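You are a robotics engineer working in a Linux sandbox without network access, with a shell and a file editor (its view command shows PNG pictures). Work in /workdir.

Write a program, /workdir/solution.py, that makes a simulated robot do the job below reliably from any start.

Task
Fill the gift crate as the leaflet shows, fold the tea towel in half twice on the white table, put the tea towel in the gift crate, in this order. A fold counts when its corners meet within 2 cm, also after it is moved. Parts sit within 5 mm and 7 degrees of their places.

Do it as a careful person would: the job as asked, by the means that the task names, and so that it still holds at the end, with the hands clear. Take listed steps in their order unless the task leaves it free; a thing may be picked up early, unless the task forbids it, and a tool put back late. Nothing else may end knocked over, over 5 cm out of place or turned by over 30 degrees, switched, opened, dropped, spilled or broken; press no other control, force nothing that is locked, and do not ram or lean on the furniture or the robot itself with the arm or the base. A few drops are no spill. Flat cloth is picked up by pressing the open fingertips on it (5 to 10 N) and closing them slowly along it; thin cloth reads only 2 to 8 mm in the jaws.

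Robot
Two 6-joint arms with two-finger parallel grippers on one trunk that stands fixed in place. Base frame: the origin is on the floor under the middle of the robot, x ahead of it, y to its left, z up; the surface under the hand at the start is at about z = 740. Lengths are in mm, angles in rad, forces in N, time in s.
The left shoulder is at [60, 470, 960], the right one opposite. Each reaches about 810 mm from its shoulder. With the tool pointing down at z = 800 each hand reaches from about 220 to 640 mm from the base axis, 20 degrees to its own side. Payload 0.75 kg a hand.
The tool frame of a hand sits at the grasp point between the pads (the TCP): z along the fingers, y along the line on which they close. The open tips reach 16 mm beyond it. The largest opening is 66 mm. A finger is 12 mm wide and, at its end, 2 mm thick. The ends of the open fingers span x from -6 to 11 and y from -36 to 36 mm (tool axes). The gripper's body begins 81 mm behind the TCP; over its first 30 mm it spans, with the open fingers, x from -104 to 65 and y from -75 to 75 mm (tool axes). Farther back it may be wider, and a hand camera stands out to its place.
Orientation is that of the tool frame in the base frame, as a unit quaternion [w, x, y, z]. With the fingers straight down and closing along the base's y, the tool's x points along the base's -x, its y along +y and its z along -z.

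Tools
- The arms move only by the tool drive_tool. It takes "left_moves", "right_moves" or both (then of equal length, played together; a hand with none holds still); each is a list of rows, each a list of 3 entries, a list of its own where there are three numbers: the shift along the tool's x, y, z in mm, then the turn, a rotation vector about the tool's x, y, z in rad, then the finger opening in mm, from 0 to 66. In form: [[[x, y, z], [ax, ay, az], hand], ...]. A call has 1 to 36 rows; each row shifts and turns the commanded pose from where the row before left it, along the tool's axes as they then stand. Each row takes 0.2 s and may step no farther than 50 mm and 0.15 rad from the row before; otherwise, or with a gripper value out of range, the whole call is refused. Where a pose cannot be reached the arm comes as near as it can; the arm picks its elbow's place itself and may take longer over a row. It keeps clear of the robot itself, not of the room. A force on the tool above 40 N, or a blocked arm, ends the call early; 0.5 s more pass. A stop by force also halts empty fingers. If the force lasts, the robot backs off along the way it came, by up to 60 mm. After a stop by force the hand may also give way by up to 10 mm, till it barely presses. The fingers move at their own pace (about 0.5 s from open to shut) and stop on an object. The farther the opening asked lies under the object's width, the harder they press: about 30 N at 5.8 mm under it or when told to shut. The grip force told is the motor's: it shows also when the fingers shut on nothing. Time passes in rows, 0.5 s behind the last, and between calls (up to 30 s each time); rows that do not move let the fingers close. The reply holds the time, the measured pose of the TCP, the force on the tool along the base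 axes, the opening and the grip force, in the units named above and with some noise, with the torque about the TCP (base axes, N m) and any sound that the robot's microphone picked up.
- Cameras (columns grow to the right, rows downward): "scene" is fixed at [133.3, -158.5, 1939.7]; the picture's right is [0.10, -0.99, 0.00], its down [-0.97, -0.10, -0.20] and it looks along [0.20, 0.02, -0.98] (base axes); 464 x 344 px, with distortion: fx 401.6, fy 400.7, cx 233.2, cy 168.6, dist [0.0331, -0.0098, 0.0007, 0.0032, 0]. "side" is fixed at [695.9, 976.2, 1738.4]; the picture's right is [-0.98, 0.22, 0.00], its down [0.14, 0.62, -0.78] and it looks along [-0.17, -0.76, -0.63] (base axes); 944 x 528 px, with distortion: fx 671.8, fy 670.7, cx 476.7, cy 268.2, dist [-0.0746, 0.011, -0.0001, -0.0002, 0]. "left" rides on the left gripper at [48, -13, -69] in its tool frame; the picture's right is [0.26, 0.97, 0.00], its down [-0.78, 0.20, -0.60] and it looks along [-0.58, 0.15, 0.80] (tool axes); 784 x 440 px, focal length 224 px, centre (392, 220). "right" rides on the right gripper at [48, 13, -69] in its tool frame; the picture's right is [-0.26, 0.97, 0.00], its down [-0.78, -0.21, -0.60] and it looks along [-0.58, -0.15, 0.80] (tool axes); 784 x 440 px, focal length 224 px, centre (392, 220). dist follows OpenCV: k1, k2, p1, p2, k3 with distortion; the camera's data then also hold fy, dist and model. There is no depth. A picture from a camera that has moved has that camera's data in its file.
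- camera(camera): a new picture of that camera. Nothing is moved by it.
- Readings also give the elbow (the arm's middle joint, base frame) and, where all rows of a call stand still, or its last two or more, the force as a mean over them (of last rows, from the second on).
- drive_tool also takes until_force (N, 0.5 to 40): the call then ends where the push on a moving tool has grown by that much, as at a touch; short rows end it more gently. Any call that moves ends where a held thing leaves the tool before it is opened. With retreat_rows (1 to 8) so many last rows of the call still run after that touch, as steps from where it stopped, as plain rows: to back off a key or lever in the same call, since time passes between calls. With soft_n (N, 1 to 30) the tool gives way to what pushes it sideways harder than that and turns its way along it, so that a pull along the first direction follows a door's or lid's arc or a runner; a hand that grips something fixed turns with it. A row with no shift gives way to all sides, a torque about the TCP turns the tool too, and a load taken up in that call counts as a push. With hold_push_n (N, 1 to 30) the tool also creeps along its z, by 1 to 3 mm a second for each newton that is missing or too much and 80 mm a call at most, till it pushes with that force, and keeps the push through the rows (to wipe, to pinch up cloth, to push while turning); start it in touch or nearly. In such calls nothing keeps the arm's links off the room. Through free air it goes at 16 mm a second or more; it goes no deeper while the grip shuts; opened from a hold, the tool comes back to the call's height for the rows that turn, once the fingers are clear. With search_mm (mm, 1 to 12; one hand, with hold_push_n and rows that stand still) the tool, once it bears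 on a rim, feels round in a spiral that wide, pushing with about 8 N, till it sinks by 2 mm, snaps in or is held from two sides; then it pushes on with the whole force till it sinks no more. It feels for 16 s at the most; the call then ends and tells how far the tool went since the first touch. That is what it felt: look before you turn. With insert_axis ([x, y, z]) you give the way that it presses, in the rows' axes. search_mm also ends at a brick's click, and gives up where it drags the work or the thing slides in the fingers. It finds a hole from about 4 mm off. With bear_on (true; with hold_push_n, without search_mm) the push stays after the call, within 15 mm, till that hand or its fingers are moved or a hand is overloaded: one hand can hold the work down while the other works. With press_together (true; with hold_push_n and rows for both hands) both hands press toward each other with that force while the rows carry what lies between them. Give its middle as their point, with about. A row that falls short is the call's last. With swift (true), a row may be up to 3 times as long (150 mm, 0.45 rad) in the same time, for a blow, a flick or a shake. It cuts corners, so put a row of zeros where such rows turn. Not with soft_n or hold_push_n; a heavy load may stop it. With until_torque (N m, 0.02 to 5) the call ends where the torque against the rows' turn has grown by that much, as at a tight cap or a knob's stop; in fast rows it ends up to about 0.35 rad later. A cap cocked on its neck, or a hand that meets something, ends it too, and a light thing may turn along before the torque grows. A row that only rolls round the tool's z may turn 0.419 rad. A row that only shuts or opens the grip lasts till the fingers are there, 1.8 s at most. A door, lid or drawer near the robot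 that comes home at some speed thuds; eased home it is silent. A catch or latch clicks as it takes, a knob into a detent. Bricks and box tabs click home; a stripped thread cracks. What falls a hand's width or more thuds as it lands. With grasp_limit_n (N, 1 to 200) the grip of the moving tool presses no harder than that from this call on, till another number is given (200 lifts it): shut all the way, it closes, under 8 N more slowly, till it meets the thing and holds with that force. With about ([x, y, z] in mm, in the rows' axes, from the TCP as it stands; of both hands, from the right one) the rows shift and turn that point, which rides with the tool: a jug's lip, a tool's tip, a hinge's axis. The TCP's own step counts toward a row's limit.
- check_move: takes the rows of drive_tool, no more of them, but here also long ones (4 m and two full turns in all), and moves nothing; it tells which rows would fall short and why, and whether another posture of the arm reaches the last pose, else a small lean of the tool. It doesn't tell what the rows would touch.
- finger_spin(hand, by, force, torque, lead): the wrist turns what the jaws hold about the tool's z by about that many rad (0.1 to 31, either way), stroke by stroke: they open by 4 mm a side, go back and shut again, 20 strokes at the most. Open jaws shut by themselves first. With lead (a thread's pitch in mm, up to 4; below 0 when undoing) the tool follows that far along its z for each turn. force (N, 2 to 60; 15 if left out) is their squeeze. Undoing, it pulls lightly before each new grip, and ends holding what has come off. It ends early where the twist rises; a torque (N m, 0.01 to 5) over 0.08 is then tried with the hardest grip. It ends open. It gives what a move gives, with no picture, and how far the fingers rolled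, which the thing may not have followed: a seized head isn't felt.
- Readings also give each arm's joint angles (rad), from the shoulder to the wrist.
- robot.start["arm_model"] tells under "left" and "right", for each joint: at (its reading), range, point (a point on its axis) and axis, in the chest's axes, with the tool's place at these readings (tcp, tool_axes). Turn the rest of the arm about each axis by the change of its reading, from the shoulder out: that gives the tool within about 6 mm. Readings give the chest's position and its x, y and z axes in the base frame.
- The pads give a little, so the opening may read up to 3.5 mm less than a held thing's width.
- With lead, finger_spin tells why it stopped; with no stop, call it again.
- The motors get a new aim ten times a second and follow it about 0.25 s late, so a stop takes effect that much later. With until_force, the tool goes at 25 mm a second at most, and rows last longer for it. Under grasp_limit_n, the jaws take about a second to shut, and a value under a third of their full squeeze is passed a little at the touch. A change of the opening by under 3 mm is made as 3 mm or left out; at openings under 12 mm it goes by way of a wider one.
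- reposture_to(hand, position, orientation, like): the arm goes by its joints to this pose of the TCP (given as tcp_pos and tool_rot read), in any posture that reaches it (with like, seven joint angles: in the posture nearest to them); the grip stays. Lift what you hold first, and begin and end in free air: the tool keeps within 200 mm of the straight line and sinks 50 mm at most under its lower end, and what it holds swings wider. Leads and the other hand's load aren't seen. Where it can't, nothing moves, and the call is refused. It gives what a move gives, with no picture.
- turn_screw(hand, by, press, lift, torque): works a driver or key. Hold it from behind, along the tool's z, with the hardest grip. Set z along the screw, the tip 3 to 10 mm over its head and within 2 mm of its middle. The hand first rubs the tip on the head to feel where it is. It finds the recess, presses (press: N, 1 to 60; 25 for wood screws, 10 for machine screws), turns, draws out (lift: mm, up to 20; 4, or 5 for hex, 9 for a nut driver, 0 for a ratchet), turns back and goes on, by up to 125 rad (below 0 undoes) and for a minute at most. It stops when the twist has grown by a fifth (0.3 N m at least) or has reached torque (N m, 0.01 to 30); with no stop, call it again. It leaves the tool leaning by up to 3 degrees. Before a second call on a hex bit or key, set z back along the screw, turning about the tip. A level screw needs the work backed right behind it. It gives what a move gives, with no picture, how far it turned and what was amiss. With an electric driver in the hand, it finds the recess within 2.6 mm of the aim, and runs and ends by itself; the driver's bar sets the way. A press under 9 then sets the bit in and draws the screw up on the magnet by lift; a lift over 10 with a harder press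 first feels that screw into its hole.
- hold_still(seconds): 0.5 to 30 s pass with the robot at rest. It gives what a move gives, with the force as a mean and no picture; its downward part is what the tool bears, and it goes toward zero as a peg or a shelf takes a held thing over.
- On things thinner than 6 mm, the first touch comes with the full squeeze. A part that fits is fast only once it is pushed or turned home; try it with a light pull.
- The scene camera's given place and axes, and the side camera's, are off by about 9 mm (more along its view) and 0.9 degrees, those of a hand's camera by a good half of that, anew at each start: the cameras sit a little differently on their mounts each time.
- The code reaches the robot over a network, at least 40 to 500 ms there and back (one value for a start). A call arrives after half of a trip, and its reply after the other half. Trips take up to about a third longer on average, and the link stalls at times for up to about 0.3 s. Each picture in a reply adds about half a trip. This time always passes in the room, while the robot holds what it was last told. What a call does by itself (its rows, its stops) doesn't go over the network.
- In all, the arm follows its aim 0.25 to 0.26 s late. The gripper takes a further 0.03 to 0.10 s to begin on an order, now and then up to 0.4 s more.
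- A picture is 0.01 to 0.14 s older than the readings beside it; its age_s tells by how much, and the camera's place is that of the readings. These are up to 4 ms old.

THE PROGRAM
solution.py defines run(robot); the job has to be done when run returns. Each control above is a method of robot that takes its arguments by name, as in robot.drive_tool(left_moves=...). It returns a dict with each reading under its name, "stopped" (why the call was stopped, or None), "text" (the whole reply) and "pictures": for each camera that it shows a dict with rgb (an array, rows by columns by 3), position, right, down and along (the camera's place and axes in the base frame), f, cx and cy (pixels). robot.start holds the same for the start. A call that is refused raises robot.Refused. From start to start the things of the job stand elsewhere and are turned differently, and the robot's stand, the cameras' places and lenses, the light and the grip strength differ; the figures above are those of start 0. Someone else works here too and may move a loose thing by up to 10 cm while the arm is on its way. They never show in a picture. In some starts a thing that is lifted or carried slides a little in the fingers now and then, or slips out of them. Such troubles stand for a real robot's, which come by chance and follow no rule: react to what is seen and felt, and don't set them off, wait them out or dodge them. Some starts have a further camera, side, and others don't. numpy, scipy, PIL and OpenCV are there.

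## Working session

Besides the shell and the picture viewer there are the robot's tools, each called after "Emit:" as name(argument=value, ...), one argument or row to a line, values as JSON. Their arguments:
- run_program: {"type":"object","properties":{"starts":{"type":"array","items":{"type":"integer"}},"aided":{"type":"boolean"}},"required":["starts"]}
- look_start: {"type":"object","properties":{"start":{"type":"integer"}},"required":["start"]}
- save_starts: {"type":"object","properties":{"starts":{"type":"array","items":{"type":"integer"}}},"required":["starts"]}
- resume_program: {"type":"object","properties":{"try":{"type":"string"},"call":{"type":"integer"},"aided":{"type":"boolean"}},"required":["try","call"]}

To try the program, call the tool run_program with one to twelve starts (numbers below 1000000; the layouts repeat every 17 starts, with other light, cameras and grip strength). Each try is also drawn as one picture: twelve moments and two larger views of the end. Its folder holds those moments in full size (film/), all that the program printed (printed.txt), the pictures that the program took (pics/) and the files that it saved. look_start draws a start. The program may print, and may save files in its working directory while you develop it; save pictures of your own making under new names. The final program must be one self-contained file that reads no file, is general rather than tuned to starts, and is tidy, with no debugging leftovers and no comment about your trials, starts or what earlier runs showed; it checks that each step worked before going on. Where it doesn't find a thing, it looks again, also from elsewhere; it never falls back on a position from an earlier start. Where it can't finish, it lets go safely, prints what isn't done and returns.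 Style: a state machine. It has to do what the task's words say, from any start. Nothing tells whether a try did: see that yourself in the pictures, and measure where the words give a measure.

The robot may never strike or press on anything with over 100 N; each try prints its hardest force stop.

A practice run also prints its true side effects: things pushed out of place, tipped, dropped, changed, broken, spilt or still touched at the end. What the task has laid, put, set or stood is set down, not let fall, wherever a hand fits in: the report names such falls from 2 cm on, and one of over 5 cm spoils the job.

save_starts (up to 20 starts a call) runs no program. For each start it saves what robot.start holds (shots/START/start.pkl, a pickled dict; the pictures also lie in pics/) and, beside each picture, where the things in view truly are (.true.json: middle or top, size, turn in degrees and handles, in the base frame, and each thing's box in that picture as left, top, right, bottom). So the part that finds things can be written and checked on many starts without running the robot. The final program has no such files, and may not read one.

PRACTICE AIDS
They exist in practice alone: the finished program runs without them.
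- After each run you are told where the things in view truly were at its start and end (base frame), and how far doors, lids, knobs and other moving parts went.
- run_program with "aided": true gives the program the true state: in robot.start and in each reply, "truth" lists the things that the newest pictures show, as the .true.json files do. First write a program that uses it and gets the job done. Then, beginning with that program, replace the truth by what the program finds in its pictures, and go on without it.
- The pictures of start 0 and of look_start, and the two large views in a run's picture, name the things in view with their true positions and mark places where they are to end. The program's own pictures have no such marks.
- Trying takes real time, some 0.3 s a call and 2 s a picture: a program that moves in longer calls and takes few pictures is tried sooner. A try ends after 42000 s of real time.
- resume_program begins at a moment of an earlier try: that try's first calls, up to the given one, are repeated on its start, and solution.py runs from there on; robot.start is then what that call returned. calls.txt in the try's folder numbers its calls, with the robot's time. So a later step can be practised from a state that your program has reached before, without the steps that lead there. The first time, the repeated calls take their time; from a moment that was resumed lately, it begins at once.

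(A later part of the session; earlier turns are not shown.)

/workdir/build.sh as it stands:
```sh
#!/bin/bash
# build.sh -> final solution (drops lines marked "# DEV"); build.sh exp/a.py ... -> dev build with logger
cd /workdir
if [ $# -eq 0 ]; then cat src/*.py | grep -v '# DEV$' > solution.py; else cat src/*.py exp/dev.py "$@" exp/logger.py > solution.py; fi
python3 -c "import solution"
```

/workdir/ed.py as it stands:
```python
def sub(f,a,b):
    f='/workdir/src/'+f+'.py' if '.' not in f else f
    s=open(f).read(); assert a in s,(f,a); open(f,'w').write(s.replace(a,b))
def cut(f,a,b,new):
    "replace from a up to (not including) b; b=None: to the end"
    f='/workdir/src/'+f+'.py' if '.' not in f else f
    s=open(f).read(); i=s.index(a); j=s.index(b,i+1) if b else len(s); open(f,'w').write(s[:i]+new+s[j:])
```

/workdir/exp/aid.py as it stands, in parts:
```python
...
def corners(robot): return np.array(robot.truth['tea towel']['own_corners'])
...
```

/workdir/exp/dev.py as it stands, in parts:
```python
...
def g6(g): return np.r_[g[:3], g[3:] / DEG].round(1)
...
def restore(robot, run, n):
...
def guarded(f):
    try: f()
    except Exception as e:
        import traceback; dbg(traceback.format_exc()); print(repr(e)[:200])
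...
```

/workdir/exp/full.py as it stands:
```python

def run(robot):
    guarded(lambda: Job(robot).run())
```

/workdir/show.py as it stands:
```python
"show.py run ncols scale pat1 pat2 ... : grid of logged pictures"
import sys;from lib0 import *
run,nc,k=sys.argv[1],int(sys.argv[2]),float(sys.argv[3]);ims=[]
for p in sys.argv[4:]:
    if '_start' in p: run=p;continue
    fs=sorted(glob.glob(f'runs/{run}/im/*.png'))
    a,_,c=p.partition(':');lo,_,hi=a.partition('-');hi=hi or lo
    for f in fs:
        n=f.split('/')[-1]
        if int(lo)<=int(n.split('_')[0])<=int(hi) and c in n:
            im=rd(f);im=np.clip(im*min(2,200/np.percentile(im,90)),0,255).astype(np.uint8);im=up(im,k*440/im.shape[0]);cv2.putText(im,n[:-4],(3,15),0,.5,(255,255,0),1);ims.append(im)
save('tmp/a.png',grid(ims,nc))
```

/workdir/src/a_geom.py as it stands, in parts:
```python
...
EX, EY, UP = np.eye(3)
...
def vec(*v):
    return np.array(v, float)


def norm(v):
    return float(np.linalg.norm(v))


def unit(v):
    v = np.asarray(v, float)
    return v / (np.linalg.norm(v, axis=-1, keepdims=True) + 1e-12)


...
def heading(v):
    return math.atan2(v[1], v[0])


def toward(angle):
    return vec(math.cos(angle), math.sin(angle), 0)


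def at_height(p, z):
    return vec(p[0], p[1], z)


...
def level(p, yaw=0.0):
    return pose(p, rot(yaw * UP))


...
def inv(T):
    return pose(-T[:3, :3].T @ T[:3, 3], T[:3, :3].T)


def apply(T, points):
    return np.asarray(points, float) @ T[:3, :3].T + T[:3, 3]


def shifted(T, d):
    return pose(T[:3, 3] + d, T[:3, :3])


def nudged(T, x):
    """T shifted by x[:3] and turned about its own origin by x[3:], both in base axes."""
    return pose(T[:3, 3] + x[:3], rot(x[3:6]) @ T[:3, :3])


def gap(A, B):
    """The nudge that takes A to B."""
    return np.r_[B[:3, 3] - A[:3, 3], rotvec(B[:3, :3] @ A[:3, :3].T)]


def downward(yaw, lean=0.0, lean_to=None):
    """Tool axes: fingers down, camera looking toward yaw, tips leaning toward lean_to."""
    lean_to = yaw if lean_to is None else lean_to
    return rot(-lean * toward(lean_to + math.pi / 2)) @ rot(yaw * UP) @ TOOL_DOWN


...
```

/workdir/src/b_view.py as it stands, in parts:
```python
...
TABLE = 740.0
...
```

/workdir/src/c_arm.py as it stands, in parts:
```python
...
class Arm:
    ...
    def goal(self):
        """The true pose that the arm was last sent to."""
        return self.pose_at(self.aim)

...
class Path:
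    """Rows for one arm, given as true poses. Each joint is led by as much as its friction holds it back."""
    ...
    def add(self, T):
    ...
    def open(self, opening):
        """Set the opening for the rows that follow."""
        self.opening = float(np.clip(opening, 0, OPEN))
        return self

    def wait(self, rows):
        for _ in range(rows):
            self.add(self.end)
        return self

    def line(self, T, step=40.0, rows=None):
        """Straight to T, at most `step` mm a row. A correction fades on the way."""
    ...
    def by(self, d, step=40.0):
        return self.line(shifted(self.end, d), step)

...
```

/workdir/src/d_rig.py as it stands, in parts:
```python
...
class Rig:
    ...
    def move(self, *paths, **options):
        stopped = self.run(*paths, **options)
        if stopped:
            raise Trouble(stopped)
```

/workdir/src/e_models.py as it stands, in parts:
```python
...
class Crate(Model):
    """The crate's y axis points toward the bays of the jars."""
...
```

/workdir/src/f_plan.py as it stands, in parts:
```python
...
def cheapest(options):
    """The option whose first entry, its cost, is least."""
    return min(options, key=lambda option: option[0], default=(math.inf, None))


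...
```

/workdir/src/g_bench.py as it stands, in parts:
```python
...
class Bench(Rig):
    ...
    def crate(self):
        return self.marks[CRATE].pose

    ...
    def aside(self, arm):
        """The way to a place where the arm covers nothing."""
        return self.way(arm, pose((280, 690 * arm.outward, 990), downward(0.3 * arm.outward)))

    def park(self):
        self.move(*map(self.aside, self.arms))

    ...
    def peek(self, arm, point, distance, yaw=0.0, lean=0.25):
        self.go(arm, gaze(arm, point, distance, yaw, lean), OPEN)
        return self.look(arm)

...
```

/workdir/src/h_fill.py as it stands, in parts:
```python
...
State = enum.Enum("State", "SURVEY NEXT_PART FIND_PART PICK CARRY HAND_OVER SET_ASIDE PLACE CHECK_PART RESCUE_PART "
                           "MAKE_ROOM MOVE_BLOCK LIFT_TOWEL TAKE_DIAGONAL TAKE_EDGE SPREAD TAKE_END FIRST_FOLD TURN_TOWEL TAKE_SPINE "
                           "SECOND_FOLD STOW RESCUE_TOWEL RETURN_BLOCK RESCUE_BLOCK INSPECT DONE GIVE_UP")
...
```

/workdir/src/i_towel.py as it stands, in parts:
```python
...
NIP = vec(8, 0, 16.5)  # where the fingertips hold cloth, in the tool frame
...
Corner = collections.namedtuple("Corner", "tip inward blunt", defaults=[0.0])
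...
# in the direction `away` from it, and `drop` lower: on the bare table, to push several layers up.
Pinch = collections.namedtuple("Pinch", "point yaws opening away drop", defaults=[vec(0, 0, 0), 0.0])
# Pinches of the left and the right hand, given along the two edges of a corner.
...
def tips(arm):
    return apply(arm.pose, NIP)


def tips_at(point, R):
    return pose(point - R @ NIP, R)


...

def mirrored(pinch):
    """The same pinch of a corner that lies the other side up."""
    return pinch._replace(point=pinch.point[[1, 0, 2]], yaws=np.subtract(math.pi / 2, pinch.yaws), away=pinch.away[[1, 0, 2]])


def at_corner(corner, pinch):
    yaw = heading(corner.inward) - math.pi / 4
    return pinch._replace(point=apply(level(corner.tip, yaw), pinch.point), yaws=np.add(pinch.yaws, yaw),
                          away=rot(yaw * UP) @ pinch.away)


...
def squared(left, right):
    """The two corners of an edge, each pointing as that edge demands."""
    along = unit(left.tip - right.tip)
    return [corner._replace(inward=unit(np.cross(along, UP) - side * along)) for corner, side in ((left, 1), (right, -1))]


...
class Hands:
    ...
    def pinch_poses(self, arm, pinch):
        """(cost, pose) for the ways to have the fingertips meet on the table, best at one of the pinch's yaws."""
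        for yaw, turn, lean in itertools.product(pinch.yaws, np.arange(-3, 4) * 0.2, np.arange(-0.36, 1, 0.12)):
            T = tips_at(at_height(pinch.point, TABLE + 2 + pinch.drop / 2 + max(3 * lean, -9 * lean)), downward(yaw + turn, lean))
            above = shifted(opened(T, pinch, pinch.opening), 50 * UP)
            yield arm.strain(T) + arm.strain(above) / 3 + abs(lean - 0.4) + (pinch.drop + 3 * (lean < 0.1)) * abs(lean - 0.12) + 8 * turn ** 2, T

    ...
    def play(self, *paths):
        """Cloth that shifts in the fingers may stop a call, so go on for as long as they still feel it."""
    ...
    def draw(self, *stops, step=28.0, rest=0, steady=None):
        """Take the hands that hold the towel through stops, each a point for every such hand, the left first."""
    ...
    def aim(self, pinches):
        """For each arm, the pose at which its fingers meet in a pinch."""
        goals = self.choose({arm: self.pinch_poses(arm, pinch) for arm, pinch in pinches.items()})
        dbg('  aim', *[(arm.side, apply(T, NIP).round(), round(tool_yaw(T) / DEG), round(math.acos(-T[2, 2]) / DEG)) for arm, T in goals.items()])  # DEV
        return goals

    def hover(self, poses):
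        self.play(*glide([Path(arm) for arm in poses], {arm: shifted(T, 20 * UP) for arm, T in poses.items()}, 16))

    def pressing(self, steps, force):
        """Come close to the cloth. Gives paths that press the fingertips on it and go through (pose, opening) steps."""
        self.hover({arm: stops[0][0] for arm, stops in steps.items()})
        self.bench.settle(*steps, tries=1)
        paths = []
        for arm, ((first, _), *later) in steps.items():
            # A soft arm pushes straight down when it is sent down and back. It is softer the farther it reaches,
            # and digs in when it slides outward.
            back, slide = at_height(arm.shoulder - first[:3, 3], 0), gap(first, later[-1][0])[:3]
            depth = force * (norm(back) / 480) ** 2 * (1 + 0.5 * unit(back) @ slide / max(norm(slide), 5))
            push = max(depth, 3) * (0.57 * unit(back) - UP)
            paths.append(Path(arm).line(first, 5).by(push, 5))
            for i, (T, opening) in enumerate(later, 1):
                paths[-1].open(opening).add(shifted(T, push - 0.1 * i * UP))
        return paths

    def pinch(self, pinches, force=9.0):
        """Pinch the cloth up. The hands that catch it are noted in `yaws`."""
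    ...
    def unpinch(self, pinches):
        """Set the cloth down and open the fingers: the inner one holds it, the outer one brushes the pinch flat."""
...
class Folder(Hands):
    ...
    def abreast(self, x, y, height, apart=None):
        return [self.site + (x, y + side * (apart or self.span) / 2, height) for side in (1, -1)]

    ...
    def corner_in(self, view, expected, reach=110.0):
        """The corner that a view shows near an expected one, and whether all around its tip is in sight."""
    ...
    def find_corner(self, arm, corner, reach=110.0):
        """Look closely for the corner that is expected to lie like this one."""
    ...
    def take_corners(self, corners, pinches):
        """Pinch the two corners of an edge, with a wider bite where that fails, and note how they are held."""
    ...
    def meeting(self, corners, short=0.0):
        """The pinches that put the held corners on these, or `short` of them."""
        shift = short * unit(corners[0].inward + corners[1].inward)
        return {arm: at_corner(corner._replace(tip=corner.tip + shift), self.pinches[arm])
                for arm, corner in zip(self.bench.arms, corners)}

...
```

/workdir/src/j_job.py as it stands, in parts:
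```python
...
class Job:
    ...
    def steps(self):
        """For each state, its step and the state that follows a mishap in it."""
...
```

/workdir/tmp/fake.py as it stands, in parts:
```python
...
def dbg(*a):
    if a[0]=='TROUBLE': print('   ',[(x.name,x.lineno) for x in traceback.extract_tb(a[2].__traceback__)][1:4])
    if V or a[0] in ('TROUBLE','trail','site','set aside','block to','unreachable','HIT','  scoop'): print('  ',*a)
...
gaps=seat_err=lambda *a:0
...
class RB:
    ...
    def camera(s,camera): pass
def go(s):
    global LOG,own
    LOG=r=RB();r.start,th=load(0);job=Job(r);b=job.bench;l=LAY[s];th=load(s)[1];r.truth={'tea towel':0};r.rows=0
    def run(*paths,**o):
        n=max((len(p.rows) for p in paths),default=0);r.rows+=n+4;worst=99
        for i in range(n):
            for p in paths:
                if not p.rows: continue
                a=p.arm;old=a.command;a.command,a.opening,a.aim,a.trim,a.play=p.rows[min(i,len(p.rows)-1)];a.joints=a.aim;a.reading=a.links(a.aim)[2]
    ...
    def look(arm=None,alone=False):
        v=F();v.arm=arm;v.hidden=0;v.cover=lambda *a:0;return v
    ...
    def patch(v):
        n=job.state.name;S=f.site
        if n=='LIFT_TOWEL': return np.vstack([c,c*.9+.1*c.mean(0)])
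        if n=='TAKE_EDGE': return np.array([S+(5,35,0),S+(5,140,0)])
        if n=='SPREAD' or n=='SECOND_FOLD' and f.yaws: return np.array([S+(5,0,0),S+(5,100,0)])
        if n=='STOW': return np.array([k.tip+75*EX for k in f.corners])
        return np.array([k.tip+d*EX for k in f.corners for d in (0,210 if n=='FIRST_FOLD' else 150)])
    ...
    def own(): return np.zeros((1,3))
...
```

Emit:
resume_program(
  try="022_start102",
  call=339,
  aided=true,
)

```text
start 102: the program ran to its end; ended at 684 s after 45 calls; force stops 0; side effects: tea towel is still touched; picture: runs/039_start102/film.png
truly, at the start (base frame, mm): gift crate middle [435.0, -477.0, 760.0], turned 89.0 degrees; crate divider middle [405.0, 265.0, 767.0], turned -156.0 degrees; rhubarb sauce jar middle [480.0, -222.0, 768.0], turned 139.0 degrees; chia jam jar middle [489.0, -75.0, 768.0], turned 174.0 degrees; maple syrup jar middle [676.0, -356.0, 768.0], turned -68.0 degrees; chutney jar middle [568.0, -186.0, 768.0], turned 53.0 degrees; jam spoon middle [516.0, 164.0, 804.0], turned -68.0 degrees; syrup dipper middle [537.0, 112.0, 800.0], turned -68.0 degrees; tea towel middle [377.0, 31.0, 761.0], its own corners [[489.0, 39.0, 741.0], [388.0, 41.0, 741.0], [265.0, -34.0, 741.0], [336.0, 56.0, 791.0]], 18% lying open; white table top [530.0, -100.0, 740.0], turned 90.0 degrees; gift crate top [465.0, -477.0, 746.0], turned -91.0 degrees; slotted block middle [405.0, 265.0, 749.0], turned -66.0 degrees
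truly, at the end (base frame, mm): gift crate middle [434.0, -483.0, 760.0], turned 90.0 degrees; crate divider middle [366.0, -484.0, 767.0], turned 90.0 degrees; rhubarb sauce jar middle [334.0, -550.0, 774.0], turned 112.0 degrees; chia jam jar middle [333.0, -496.0, 774.0], turned -5.0 degrees; maple syrup jar middle [335.0, -441.0, 774.0], turned 143.0 degrees; chutney jar middle [335.0, -385.0, 774.0], turned -21.0 degrees; jam spoon middle [347.0, -590.0, 798.0], turned 90.0 degrees; syrup dipper middle [318.0, -590.0, 795.0], turned -138.0 degrees; tea towel middle [361.0, 27.0, 746.0], its own corners [[246.0, -93.0, 765.0], [293.0, 188.0, 743.0], [289.0, 182.0, 743.0], [264.0, -96.0, 783.0]], 45% lying open; white table top [530.0, -100.0, 740.0], turned 90.0 degrees; gift crate top [464.0, -483.0, 746.0], turned -90.0 degrees; spoon holder middle [527.0, 139.0, 760.0], turned -69.0 degrees; gift crate leaflet middle [739.0, -25.0, 873.0], turned -90.0 degrees; slotted block middle [405.0, 265.0, 749.0], turned -65.0 degrees
truly, parts that move: light switch rocker turns from -7 (shut) to 7 (open) degrees: 7 at the start, 7 to 7 on the way, 7 at the end
began 09:01:16
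The crate is filled, and the folded towel lies in it.
ended 09:09:53 real 517 cpu 4 sim 681.1
```

```bash
cd /workdir; cat d.sh; ./d.sh 039 ' off \|route' | cut -c1-230
```

```text
#!/bin/bash
# d.sh RUN [grep -v pattern] : compact debug log
grep -v '^    \|^  File\|Traceback' /workdir/runs/$1/dbg.txt | sed 's/  */ /g; s/\[ /[/g; s/ \]/]/g; s/-0\. /0 /g; s/\. / /g; s/\.\]/]/g' | sed 's/np.float64//g; s/array//g; s/\.,//g' | grep -v "${2:-XXXX}"grep: /workdir/runs/039/dbg.txt: No such file or directory
```

```bash
cd /workdir; sed -i 's#runs/$1/dbg#runs/$1*/dbg#' d.sh; ./d.sh 039 ' off \|route' | cut -c1-230
```

```text
[1 624s] == FIRST_FOLD
[2 628s] drew [2.0, 1.4] [357 157 800] [356 -64 804] | [252 -100 741] [272 192 746] [345 175 780] [344 -79 783]
[2 628s] aim ('left', ([331 164 742]), -93, 7) ('right', ([311 -82 743]), 87, 14)
[4 630s] corner left True [272 190] -46 0 true [0 2 5]
[5 630s] corner right True [255 -101] 40 3 true [-3 1 1]
[5 630s] aim ('left', ([313 163 742]), -93, 7) ('right', ([292 -82 743]), 87, 14)
[10 636s] opened [7.1 -3 4.1 -0.7 -0.6 -0] [4 1.7 3.5 0.7 -0.4 -0.4] [251 -101 741] [277 193 743] [273 188 744] [252 -93 744] [8, 6, 295, 281, 289, 287]
[13 639s] FOLDED [251 -100 741] [275 193 743] [272 187 743] [253 -102 744] [4, 6, 293, 289, 287, 295]
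[15 642s] sides [210.94723510742188, 304.5524597167969]
[15 642s] == TURN_TOWEL
[17 645s] corner right True [253 -105] 40 6 true [0 3 4]
[19 648s] corner right True [461 -119] 131 3 true [-208 17 4]
[20 651s] aim ('left', ([435 -65 745]), -82, 41)
[24 662s] pressed (6.2, 5.4, ([10 8 -1]), 6) [260 -106 741] [282 188 743] [279 182 743] [268 -111 743]
[26 664s] lifted [1.8] [253 -105 741] [287 189 743] [283 183 743] [261 -110 743]
[26 664s] scoop -1.5 37 75 34
[33 672s] beside [6 -3 1] [21 293 3] [18 287 3] [14 -7 3]
[35 675s] under [11 -2 1] [21 293 3] [18 287 3] [20 -6 3]
[38 678s] there [-8 5 17] [23 293 3] [19 287 3] [5 4 32]
[41 681s] clamped 2.4 33.2 [-5 9 26] [22 293 3] [19 287 3] [14 9 44] [26, 7, 285, 281, 279, 287]
[41 681s] TROUBLE TURN_TOWEL row 6 steps farther than a row can; nothing moved
[44 681s] == RESCUE_TOWEL
```

```bash
cd /workdir; ls runs/039_start102/im; python3 show.py 039_start102 3 0.75 25-41
```

```text
000_scene.png
001_scene.png
004_left.png
005_right.png
009_left.png
010_right.png
012_left.png
013_right.png
015_scene.png
017_right.png
019_right.png
026_left.png
031_left.png
032_right.png
033_side.png
035_right.png
037_left.png
038_right.png
040_left.png
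041_right.png
042_left.png
043_right.png
044_scene.png
```

View /workdir/tmp/a.png

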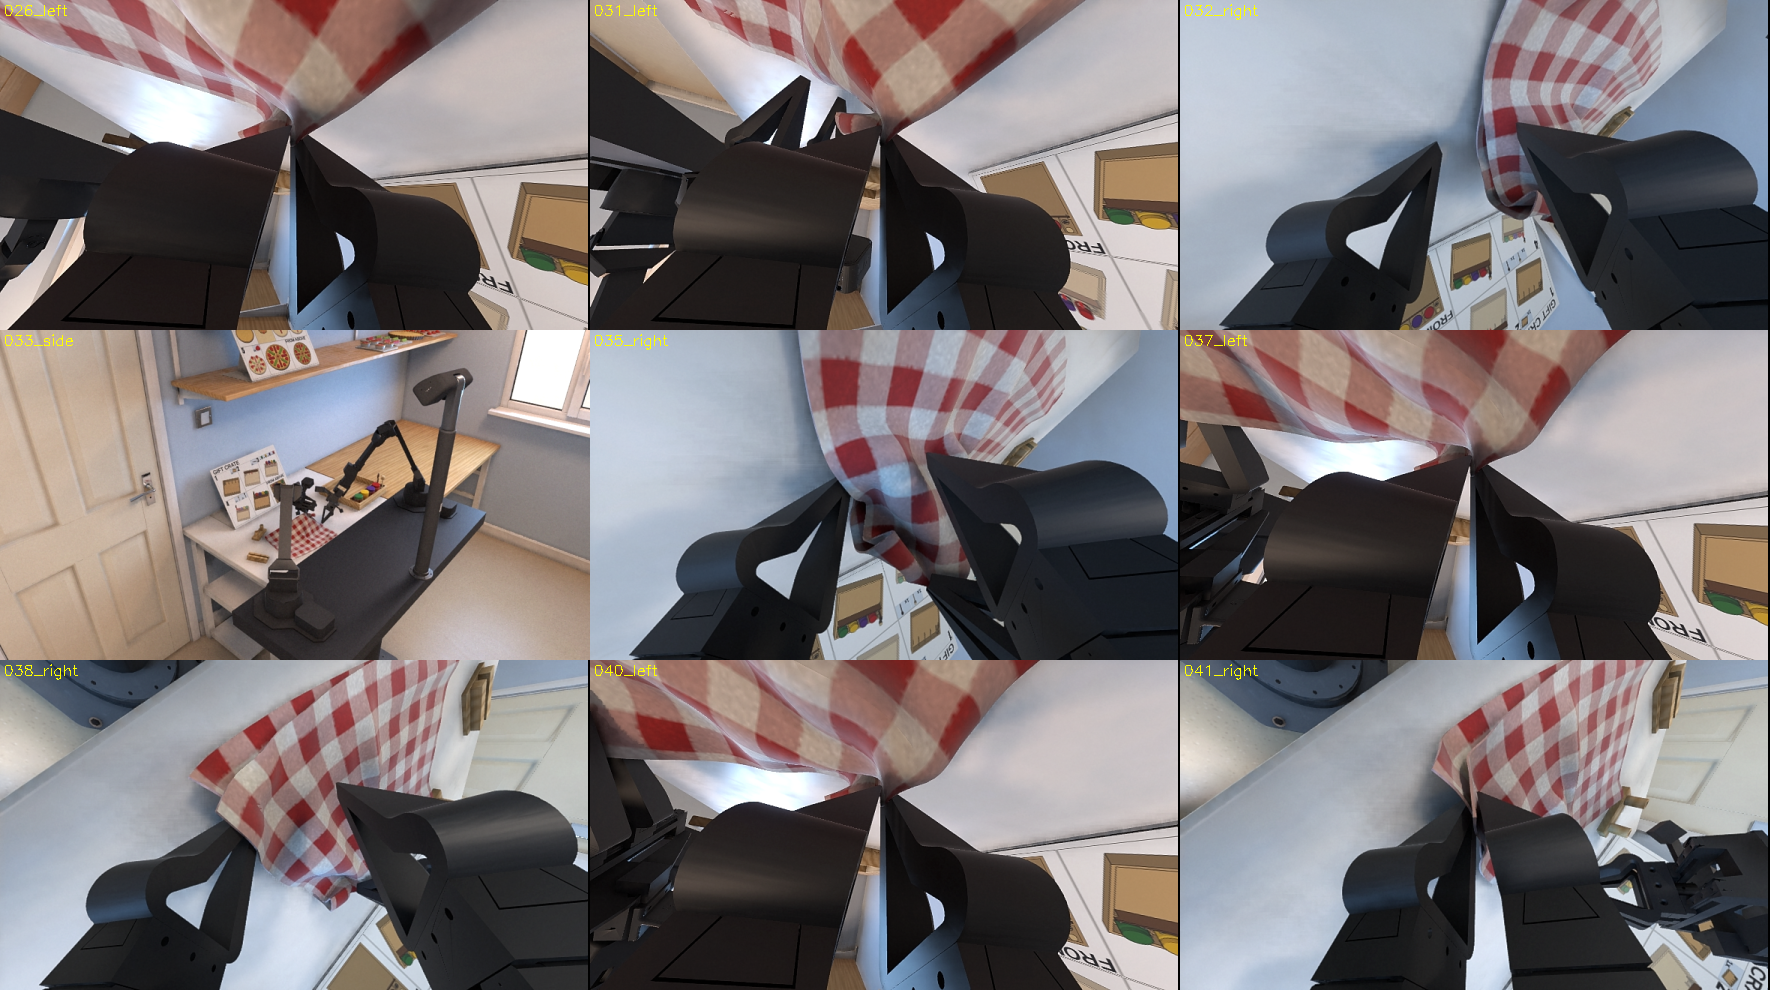

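```bash
cd /workdir; cp src/i_towel.py tmp/i_towel_039.py
cat > tmp/e.py <<'E'
from ed import *
sub('i_towel','"point yaws opening away drop", defaults=[vec(0, 0, 0), 0.0])','"point yaws opening away drop leans", defaults=[vec(0, 0, 0), 0.0, np.arange(-3, 9) * 0.12])')
sub('i_towel',"np.arange(-3, 4) * 0.2, np.arange(-0.36, 1, 0.12)):","np.arange(-3, 4) * 0.2 * (len(pinch.leans) > 1), pinch.leans):")
E
PYTHONPATH=. python3 tmp/e.py
cat > exp/q6.py <<'E'

def slide(f, arm, points, step=14):
    path = Path(arm)
    for p in points: path.line(tips_at(p, arm.goal[:3, :3]), step)
    f.play(path); dbg('  slid', arm.width, tips(arm).round(), '|', *own(), gaps())
def page(f):
    b, arm = f.bench, f.left
    right = f.find_corner(f.right, f.corners[1]); b.move(b.aside(f.right))
    left, right = f.corners = squared(f.find_corner(arm, f.corners[0]), right)
    p = Pinch(vec(34, 92, 0), [math.pi / 2], 48, -EX, 1.6, [0.25])
    a, z = at_corner(left, p), at_corner(right, mirrored(p))
    f.pinch({arm: a})
    b.peek(f.right, (a.point + z.point) / 2 + 30 * UP, 430, lean=0.9)
    def at(s, h): return a.point + s * (z.point - a.point) + h * UP
    for pts in ([(0.17, 68), (0.36, 100), (0.5, 110)], [(0.64, 100), (0.82, 66)], [(0.94, 36), (0.99, 22)]):
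        slide(f, arm, [at(*q) for q in pts]); b.look(f.right)
    b.look(arm)
    f.unpinch({arm: z}); b.look(f.right)
    b.move(b.aside(arm))
    return State.STOW
def stow(f):
    b, arm = f.bench, f.right
    stack = f.find_corner(arm, f.corners[1], 70)._replace(inward=f.corners[1].inward)
    p = Pinch(vec(38, 62, 0), [math.pi / 2], 54, -EX, 4.0, [0.25])
    f.pinch({arm: at_corner(stack, p)})
    middle, ahead = apply(b.crate, (0, (Crate.SLOT - 3 - Crate.INNER) / 2, 0)), b.crate[:3, 0]
    ahead = ahead * np.sign(ahead @ (-1, -2, 0)); t = tips(arm)
    slide(f, arm, [t + (40, 0, 60), t + (120, 0, 160), t + (120, 0, 260)], 18)
    b.peek(f.left, tips(arm) - 90 * UP, 380, lean=0.9); b.look(arm)
    f.yaws[arm] = heading(ahead) + math.pi / 2
    middle = middle - 13 * toward(f.yaws[arm])
    f.draw([middle - 90 * ahead + 300 * UP], [middle - 100 * ahead + 230 * UP], step=22, rest=3, steady=0.25)
    b.look(f.left)
    slide(f, arm, [middle + s * ahead + z * UP for s, z in ((-100, 185), (-40, 160), (35, 100), (70, 50), (76, 24))])
    b.look(arm)
    f.play(Path(arm).line(tips_at(middle + 76 * ahead + 18 * UP, arm.goal[:3, :3])).open(14).by(5 * ahead).open(26).by(6 * ahead).wait(1).by(20 * UP + 8 * ahead, 6).by(40 * UP, 15))
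    f.yaws = {}
    b.peek(arm, apply(b.crate, (0, -30, 0)), 260); dbg('STOWED', *apply(inv(b.crate), own()).round(), gaps())
    return State.DONE
def run(robot):
    Folder.rescue_towel = lambda self: State.DONE
    Folder.turn_towel, Folder.stow = page, stow
    job = restore(robot, '022_start102', 339); job.bench.look(); guarded(job.run)
E
grep -q "EXP" tmp/fake.py || sed -i "s#^def go(s):#import os\nif os.environ.get('EXP'): exec(open(os.environ['EXP']).read()); Folder.turn_towel, Folder.stow = page, stow; Folder.rescue_towel = lambda self: State.DONE\ndef go(s):#" tmp/fake.py
./build.sh exp/full.py; EXP=exp/q6.py python3 tmp/fake.py -t -v 0 2>&1 | sed -n '/== TURN/,$p' | grep -v 'hit.*\[\]\| off ' | head -40; ./build.sh exp/q6.py
```

```text
   == TURN_TOWEL
     aim ('left', array([357., 216., 744.]), 0, 14)
     pressed (2, 0.1, array([-2.,  3., -5.]), 0) [0. 0. 0.]
     lifted [2] [0. 0. 0.]
     slid 2 [357. 100. 850.] | [0. 0. 0.] 0
     slid 2 [357.  26. 806.] | [0. 0. 0.] 0
     slid 2 [357. -14. 762.] | [0. 0. 0.] 0
     aim ('left', array([357., -16., 744.]), 0, 14)
     opened [ 0.  0.  0.  0.  0. -0.] [0. 0. 0.] 0
   FOLDED [0. 0. 0.] 0
   == STOW
     aim ('right', array([303.,  12., 745.]), 90, 14)
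     pressed (2, 0.1, array([ -4.,  -5., -10.]), 1) [0. 0. 0.]
     lifted [2] [0. 0. 0.]
     slid 2 [ 405.   -9. 1021.] | [0. 0. 0.] 0
     drew [2] [ 454. -377.  970.] | [0. 0. 0.]
     slid 2 [ 451. -553.  764.] | [0. 0. 0.] 0
   STOWED [ 469.  443. -740.] 0
The crate is filled, and the folded towel lies in it.
0 DONE sim 222 cpu 8
```

```bash
cd /workdir; ls runs | tail -2; grep -c "def page" solution.py
```

```text
038_start102
039_start102
1
```

Emit:
resume_program(
  try="022_start102",
  call=339,
  aided=true,
)

```text
start 102: the program ran to its end; ended at 675 s after 38 calls; force stops 0; side effects: tea towel is still touched; picture: runs/040_start102/film.png
truly, at the start (base frame, mm): gift crate middle [435.0, -477.0, 760.0], turned 89.0 degrees; crate divider middle [405.0, 265.0, 767.0], turned -156.0 degrees; rhubarb sauce jar middle [480.0, -222.0, 768.0], turned 139.0 degrees; chia jam jar middle [489.0, -75.0, 768.0], turned 174.0 degrees; maple syrup jar middle [676.0, -356.0, 768.0], turned -68.0 degrees; chutney jar middle [568.0, -186.0, 768.0], turned 53.0 degrees; jam spoon middle [516.0, 164.0, 804.0], turned -68.0 degrees; syrup dipper middle [537.0, 112.0, 800.0], turned -68.0 degrees; tea towel middle [377.0, 31.0, 761.0], its own corners [[489.0, 39.0, 741.0], [388.0, 41.0, 741.0], [265.0, -34.0, 741.0], [336.0, 56.0, 791.0]], 18% lying open; white table top [530.0, -100.0, 740.0], turned 90.0 degrees; gift crate top [465.0, -477.0, 746.0], turned -91.0 degrees; slotted block middle [405.0, 265.0, 749.0], turned -66.0 degrees
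truly, at the end (base frame, mm): gift crate middle [434.0, -483.0, 760.0], turned 90.0 degrees; crate divider middle [366.0, -484.0, 767.0], turned 90.0 degrees; rhubarb sauce jar middle [334.0, -550.0, 774.0], turned 112.0 degrees; chia jam jar middle [333.0, -496.0, 774.0], turned -5.0 degrees; maple syrup jar middle [335.0, -441.0, 774.0], turned 143.0 degrees; chutney jar middle [335.0, -385.0, 774.0], turned -21.0 degrees; jam spoon middle [347.0, -590.0, 798.0], turned 90.0 degrees; syrup dipper middle [318.0, -590.0, 795.0], turned -138.0 degrees; tea towel middle [354.0, -33.0, 748.0], its own corners [[253.0, -95.0, 741.0], [328.0, -20.0, 751.0], [259.0, -77.0, 778.0], [256.0, -99.0, 744.0]], 25% lying open; white table top [530.0, -100.0, 740.0], turned 90.0 degrees; gift crate top [464.0, -483.0, 746.0], turned -90.0 degrees; spoon holder middle [527.0, 139.0, 760.0], turned -69.0 degrees; slotted block middle [405.0, 265.0, 749.0], turned -65.0 degrees; gift crate leaflet middle [739.0, -25.0, 873.0], turned -90.0 degrees
truly, parts that move: light switch rocker turns from -7 (shut) to 7 (open) degrees: 7 at the start, 7 to 7 on the way, 7 at the end
began 09:28:46
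The crate is filled, and the folded towel lies in it.
ended 09:35:01 real 375 cpu 3 sim 673.3
```

```bash
cd /workdir; ./d.sh 040 ' off \|route' | sed -n '/FOLDED/,$p' | cut -c1-230; python3 show.py 040_start102 4 0.6 22-99
```

```text
[13 638s] FOLDED [252 -100 741] [279 192 744] [273 187 743] [253 -100 744] [3, 7, 293, 287, 287, 293]
[15 642s] sides [211.68360900878906, 306.2059020996094]
[15 642s] == TURN_TOWEL
[17 645s] corner right True [254 -105] 39 6 true [-2 5 1]
[20 651s] corner left True [278 193] -51 6 true [1 -1 4]
[20 651s] aim ('left', ([367 152 744]), -4, 14)
[24 660s] pressed (2.8, 32.8, ([4 4 0]), 12) [253 -95 741] [302 197 744] [294 194 742] [255 -95 744]
[26 662s] lifted [2.4] [253 -95 741] [307 191 747] [304 187 747] [255 -96 744]
[29 669s] slid 2.4 [357 39 849] | [253 -95 741] [327 75 807] [275 55 837] [255 -96 744] [3, 63, 196, 178, 179, 195]
[31 671s] slid 2.4 [352 -36 806] | [253 -95 741] [328 14 779] [272 -16 786] [255 -96 744] [3, 63, 137, 91, 92, 136]
[33 673s] slid 2.4 [350 -75 761] | [253 -95 741] [328 -20 751] [259 -80 778] [256 -99 744] [5, 95, 106, 39, 40, 107]
[35 673s] TROUBLE TURN_TOWEL the hands cannot get there
[38 673s] == RESCUE_TOWEL
```

View /workdir/tmp/a.png

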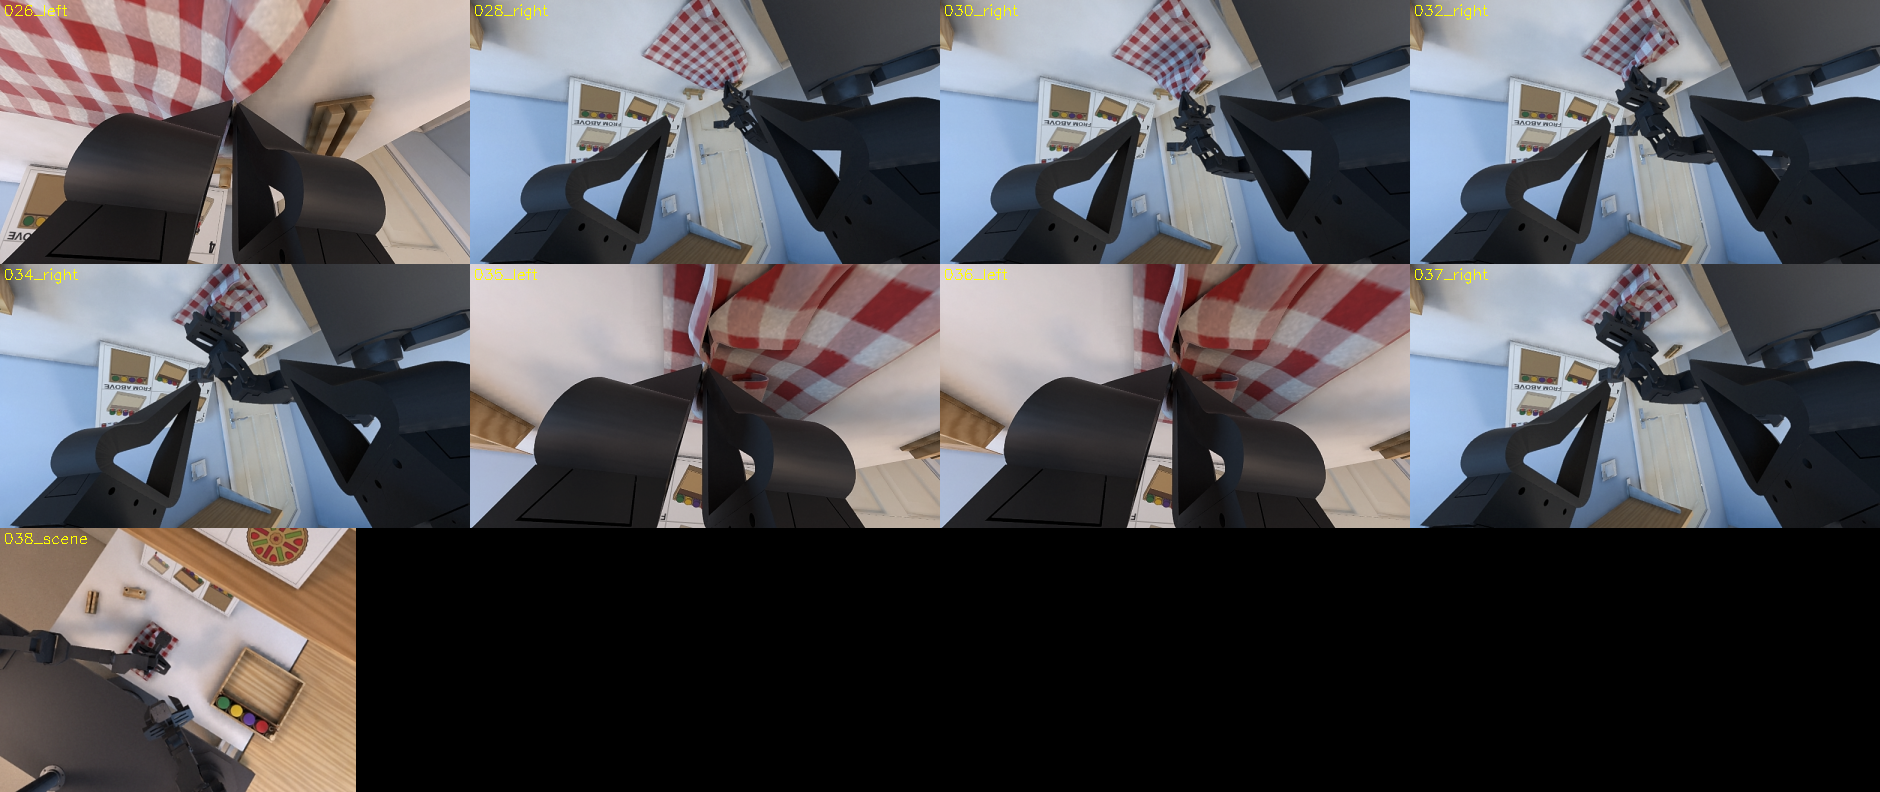

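```bash
cd /workdir; python3 - <<'E'
import cv2,numpy as np
d='runs/040_start102/im/'
def c(n,x0,y0,w,h,k): return cv2.resize(cv2.imread(d+n)[y0:y0+h,x0:x0+w],None,fx=k,fy=k,interpolation=cv2.INTER_CUBIC)
top=np.hstack([c(n,270,0,200,180,2.6)[::-1,::-1] for n in ('030_right.png','032_right.png','034_right.png')])
a=cv2.imread(d+'035_left.png')[:260,250:784];a=cv2.resize(a,None,fx=2,fy=2)
b=c('038_scene.png',150,110,104,104,5)
bot=np.hstack([a,b])[:,:top.shape[1]]
cv2.imwrite('tmp/a.png',np.vstack([top,bot]))
E
```

```text
(no output)
```

View /workdir/tmp/a.png

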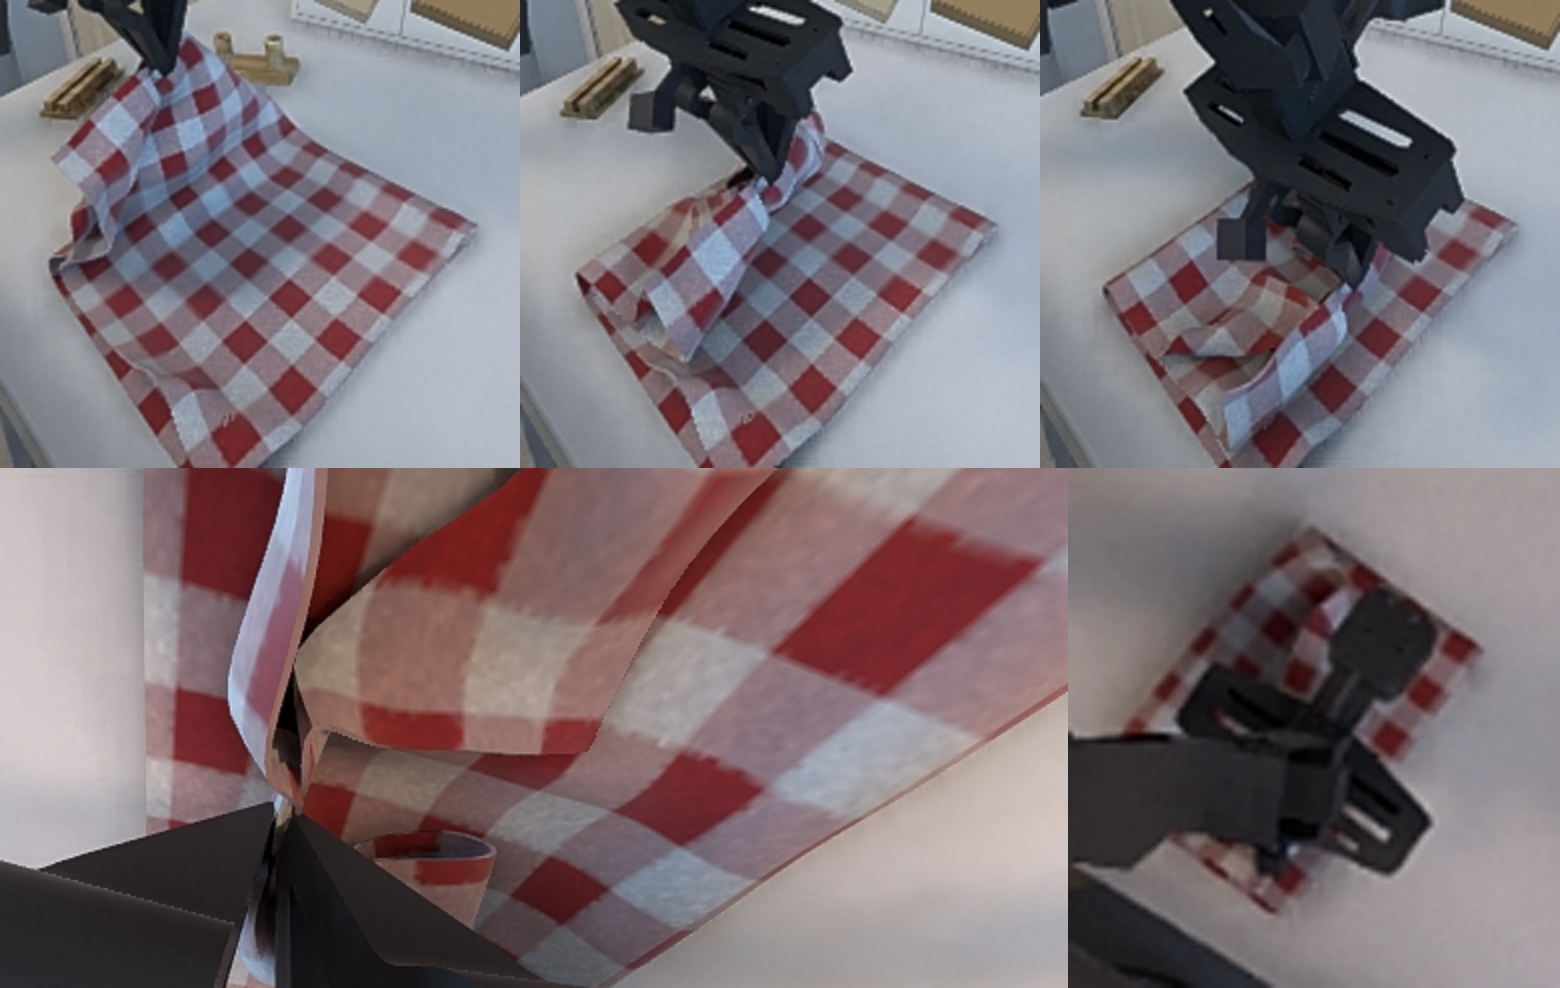

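```bash
cd /workdir
cat > tmp/e.py <<'E'
from ed import *
cut('i_towel',"        for arm, ((first, _), *later) in steps.items():","        return paths\n\n    def pinch(",'''        for arm, stops in steps.items():
            poses = [T for T, _ in stops]
            pushes = [push(arm, T, force, slide) for T, slide in zip(poses, np.gradient([apply(T, NIP) for T in poses], axis=0))]
            paths.append(Path(arm).line(poses[0], 5).by(pushes[0], 5))
            for i, (T, opening) in enumerate(stops[1:], 1):
                paths[-1].open(opening).add(shifted(T, pushes[i] - i / len(stops) * UP))
''')
sub('i_towel',"def mirrored(",'''def push(arm, T, force, slide):
    """How far beyond T to send a soft arm, so that it presses straight down while it slides.

    It is softer the farther it reaches, and digs in when it slides outward.
    """
    back = at_height(arm.shoulder - T[:3, 3], 0)
    depth = force * (norm(back) / 480) ** 2 * (1 + 0.5 * unit(back) @ slide / max(norm(slide), 1))
    return max(depth, 3) * (0.57 * unit(back) - UP)


def mirrored(''')
E
PYTHONPATH=. python3 tmp/e.py
cat > exp/q7.py <<'E'

def slide(f, arm, points, step=14):
    path = Path(arm)
    for p in points: path.line(tips_at(p, arm.goal[:3, :3]), step)
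    f.play(path); dbg('  slid', arm.width, tips(arm).round(), '|', *own(), gaps())
def shove(f, places, spots):
    b = f.bench; steps = {}
    places = [nudged(A, s * gap(A, B)) for A, B in zip(places, places[1:]) for s in np.linspace(0, 1, math.ceil(norm(gap(A, B) * (1, 1, 1, 0, 0, 130)) / 9), endpoint=False)] + places[-1:]
    mean = (heading(places[0][:3, 0]) + heading(places[-1][:3, 0])) / 2
    for arm, spot in zip(b.arms, spots):
        options = []
        for lean in (0.15, 0.3, 0.45, 0.6, 0.75, 0.9):
            poses = []
            for T in places:
                p = apply(T, spot); way = heading(p - arm.shoulder)
                poses.append(tips_at(p, downward(heading(T[:3, 0]) - mean - 0.85 * arm.outward, lean, way)))
            options.append((max(map(arm.strain, poses)) + 3 * abs(lean - 0.3), poses))
        steps[arm] = [(T, 0) for T in cheapest(options)[1]]; dbg('  shove', [round(min(o[0], 99), 1) for o in options])
    for arm in steps: b.go(arm, shifted(steps[arm][0][0], 55 * UP), 0)
    f.play(*f.pressing(steps, 4.0))
    dbg('  shoved', *[(g6(gap(steps[arm][-1][0], arm.pose)), arm.force) for arm in steps], *own(), gaps())
    f.play(*(Path(arm).line(steps[arm][-1][0], 10).by(50 * UP, 12) for arm in steps))
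def page(f):
    b = f.bench
    left, right = f.corners
    yaw = heading(left.inward + right.inward); c = (left.tip + right.tip) / 2 + 105 * toward(yaw)
    end = vec(f.site[0] + 150, -80, TABLE)
    shove(f, [level(c, yaw), level(vec(c[0] + 20, -80, TABLE), yaw + 0.2), level(end, math.pi / 2)], [vec(70, 90, 4), vec(-70, -90, 4)])
    b.park(); b.look(); dbg('TURNED', *own(), gaps())
    near_ = squared(*(f.find_corner(arm, Corner(end + (-150, 105 * arm.outward, 0), unit((1, -arm.outward, 0))), 70) for arm in b.arms))
    P = Pinch(vec(30, 34, 0), [0], 48, -EY, 1.6), Pinch(vec(34, 28, 0), [math.pi / 2], 48, -EX, 1.6)
    f.take_corners(near_, P)
    y = -80 - f.site[1] + 25
    f.draw(f.abreast(0, y - 15, 50), f.abreast(-45, y, 110), step=14, steady=0.4)
    view = b.look(); x = np.percentile(f.patch(view)[:, 0], 99.5); dbg('  far', x)
    x = np.clip(x, 400, 500)
    far = [f.corner_in(view, Corner(vec(x, f.site[1] + y + 105 * arm.outward, TABLE), unit((-1, -arm.outward, 0))), 50)[0] for arm in b.arms]
    def sq(far): return squared(far[1], far[0])[::-1]
    far = sq(far); m = (far[0].tip + far[1].tip) / 2 - f.site
    f.pinches = {arm: mirrored(p)._replace(yaws=np.add(mirrored(p).yaws, math.pi * (1 - 1))) for arm, p in f.pinches.items()}
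    f.draw(f.abreast(m[0] - 150, m[1], 108), f.abreast(m[0] - 85, m[1], 60), step=14, steady=0.4)
    f.hover(f.aim(f.meeting(far, 18)))
    seen = [f.corner_in(b.look(arm), corner, 22) for arm, corner in zip(b.arms, far)]
    f.corners = far = sq([close if clear else rough for (close, clear), rough in zip(seen, far)])
    pinches = f.meeting(far); goals = f.aim(pinches)
    f.unpinch(pinches)
    for z in (13, 9):
        way = {arm: pinches[arm].away for arm in goals}
        f.play(*(Path(arm).open(0).line(shifted(T, -25 * way[arm] + 45 * UP), 20).line(shifted(T, -25 * way[arm] + z * UP), 10).by(65 * way[arm], 7).by(50 * UP, 15) for arm, T in goals.items()))
        [b.look(arm) for arm in goals]; dbg('BRUSHED', *own(), gaps())
        if max(gaps() or [0]) < 15: break
    b.move(b.aside(f.left))
    return State.STOW
def stow(f):
    b, arm = f.bench, f.right
    stack = f.find_corner(arm, f.corners[1], 70)._replace(inward=f.corners[1].inward)
    p = Pinch(vec(38, 62, 0), [-math.pi / 2], 54, -EX, 4.0, [0.25])
    f.pinch({arm: at_corner(stack, p)})
    middle, ahead = apply(b.crate, (0, (Crate.SLOT - 3 - Crate.INNER) / 2, 0)), b.crate[:3, 0]
    ahead = ahead * np.sign(ahead @ (-1, -2, 0)); t = tips(arm)
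    slide(f, arm, [t + (0, 20, 60), t + (0, 60, 160), t + (0, 60, 260)], 18)
    b.peek(f.left, tips(arm) - 90 * UP, 380, lean=0.9); b.look(arm)
    f.yaws[arm] = heading(ahead) + math.pi / 2
    middle = middle + 13 * toward(f.yaws[arm])
    ahead = -ahead
    f.draw([middle - 90 * ahead + 300 * UP], [middle - 100 * ahead + 230 * UP], step=22, rest=3, steady=0.25)
    b.look(f.left)
    slide(f, arm, [middle + s * ahead + z * UP for s, z in ((-100, 185), (-40, 160), (35, 100), (70, 50), (76, 24))])
    b.look(arm)
    f.play(Path(arm).line(tips_at(middle + 76 * ahead + 18 * UP, arm.goal[:3, :3])).open(14).by(5 * ahead).open(26).by(6 * ahead).wait(1).by(20 * UP + 8 * ahead, 6).by(40 * UP, 15))
    f.yaws = {}
    b.peek(arm, apply(b.crate, (0, -30, 0)), 260); dbg('STOWED', *apply(inv(b.crate), own()).round(), gaps())
    return State.DONE
def run(robot):
    Folder.rescue_towel = lambda self: State.DONE
    Folder.turn_towel, Folder.stow = page, stow
    job = restore(robot, '022_start102', 339); job.bench.look(); guarded(job.run)
E
./build.sh exp/full.py; EXP=exp/q7.py python3 tmp/fake.py -t -v 0 2>&1 | sed -n '/== TURN/,$p' | grep -v 'hit.*\[\]\| off ' | head -50; ./build.sh exp/q7.py
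```

```text
   == TURN_TOWEL
     shove [np.float64(1.4), np.float64(0.7), 99, 99, 99, 99]
     shove [np.float64(0.8), np.float64(1.6), 99, 99, 99, 99]
     shoved (array([-1.1,  2. , -5. ,  0. ,  0. , -0. ]), array([ 0. ,  0.8, -0.5])) (array([-1.4, -1. , -4. ,  0. , -0. , -0. ]), array([0. , 0.4, 0.7])) [0. 0. 0.] 0
   TURNED [0. 0. 0.] 0
     aim ('left', array([294.,  -5., 744.]), -90, 21) ('right', array([ 294., -157.,  744.]), 101, 28)
     pressed (2, 0.1, array([ -4.,   4., -10.]), 0) (2, 0.1, array([-3., -2., -5.]), 1) [0. 0. 0.]
     lifted [2, 2] [0. 0. 0.]
     drew [2, 2] [215.  21. 850.] [ 215. -131.  850.] | [0. 0. 0.]
     far 415.0
     drew [2, 2] [330.  21. 800.] [ 330. -131.  800.] | [0. 0. 0.]
     aim ('left', array([363.,  20., 744.]), -90, 28) ('right', array([ 363., -132.,  744.]), 90, 21)
     aim ('left', array([381.,  20., 744.]), -90, 28) ('right', array([ 381., -132.,  744.]), 79, 21)
     aim ('left', array([381.,  20., 744.]), -90, 28) ('right', array([ 381., -132.,  744.]), 79, 21)
     opened [-0. -0.  0. -0.  0. -0.] [ 0.  0.  0.  0.  0. -0.] [0. 0. 0.] 0
   FOLDED [0. 0. 0.] 0
   BRUSHED [0. 0. 0.] 0
   == STOW
     aim ('right', array([ 353., -122.,  745.]), 0, 14)
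     pressed (2, 0.1, array([-2., -4., -6.]), 1) [0. 0. 0.]
     lifted [2] [0. 0. 0.]
     slid 2 [ 353.  -62. 1035.] | [0. 0. 0.] 0
     drew [2] [ 476. -578.  970.] | [0. 0. 0.]
     slid 2 [ 479. -402.  764.] | [0. 0. 0.] 0
   STOWED [ 469.  443. -740.] 0
The crate is filled, and the folded towel lies in it.
0 DONE sim 247 cpu 14
```

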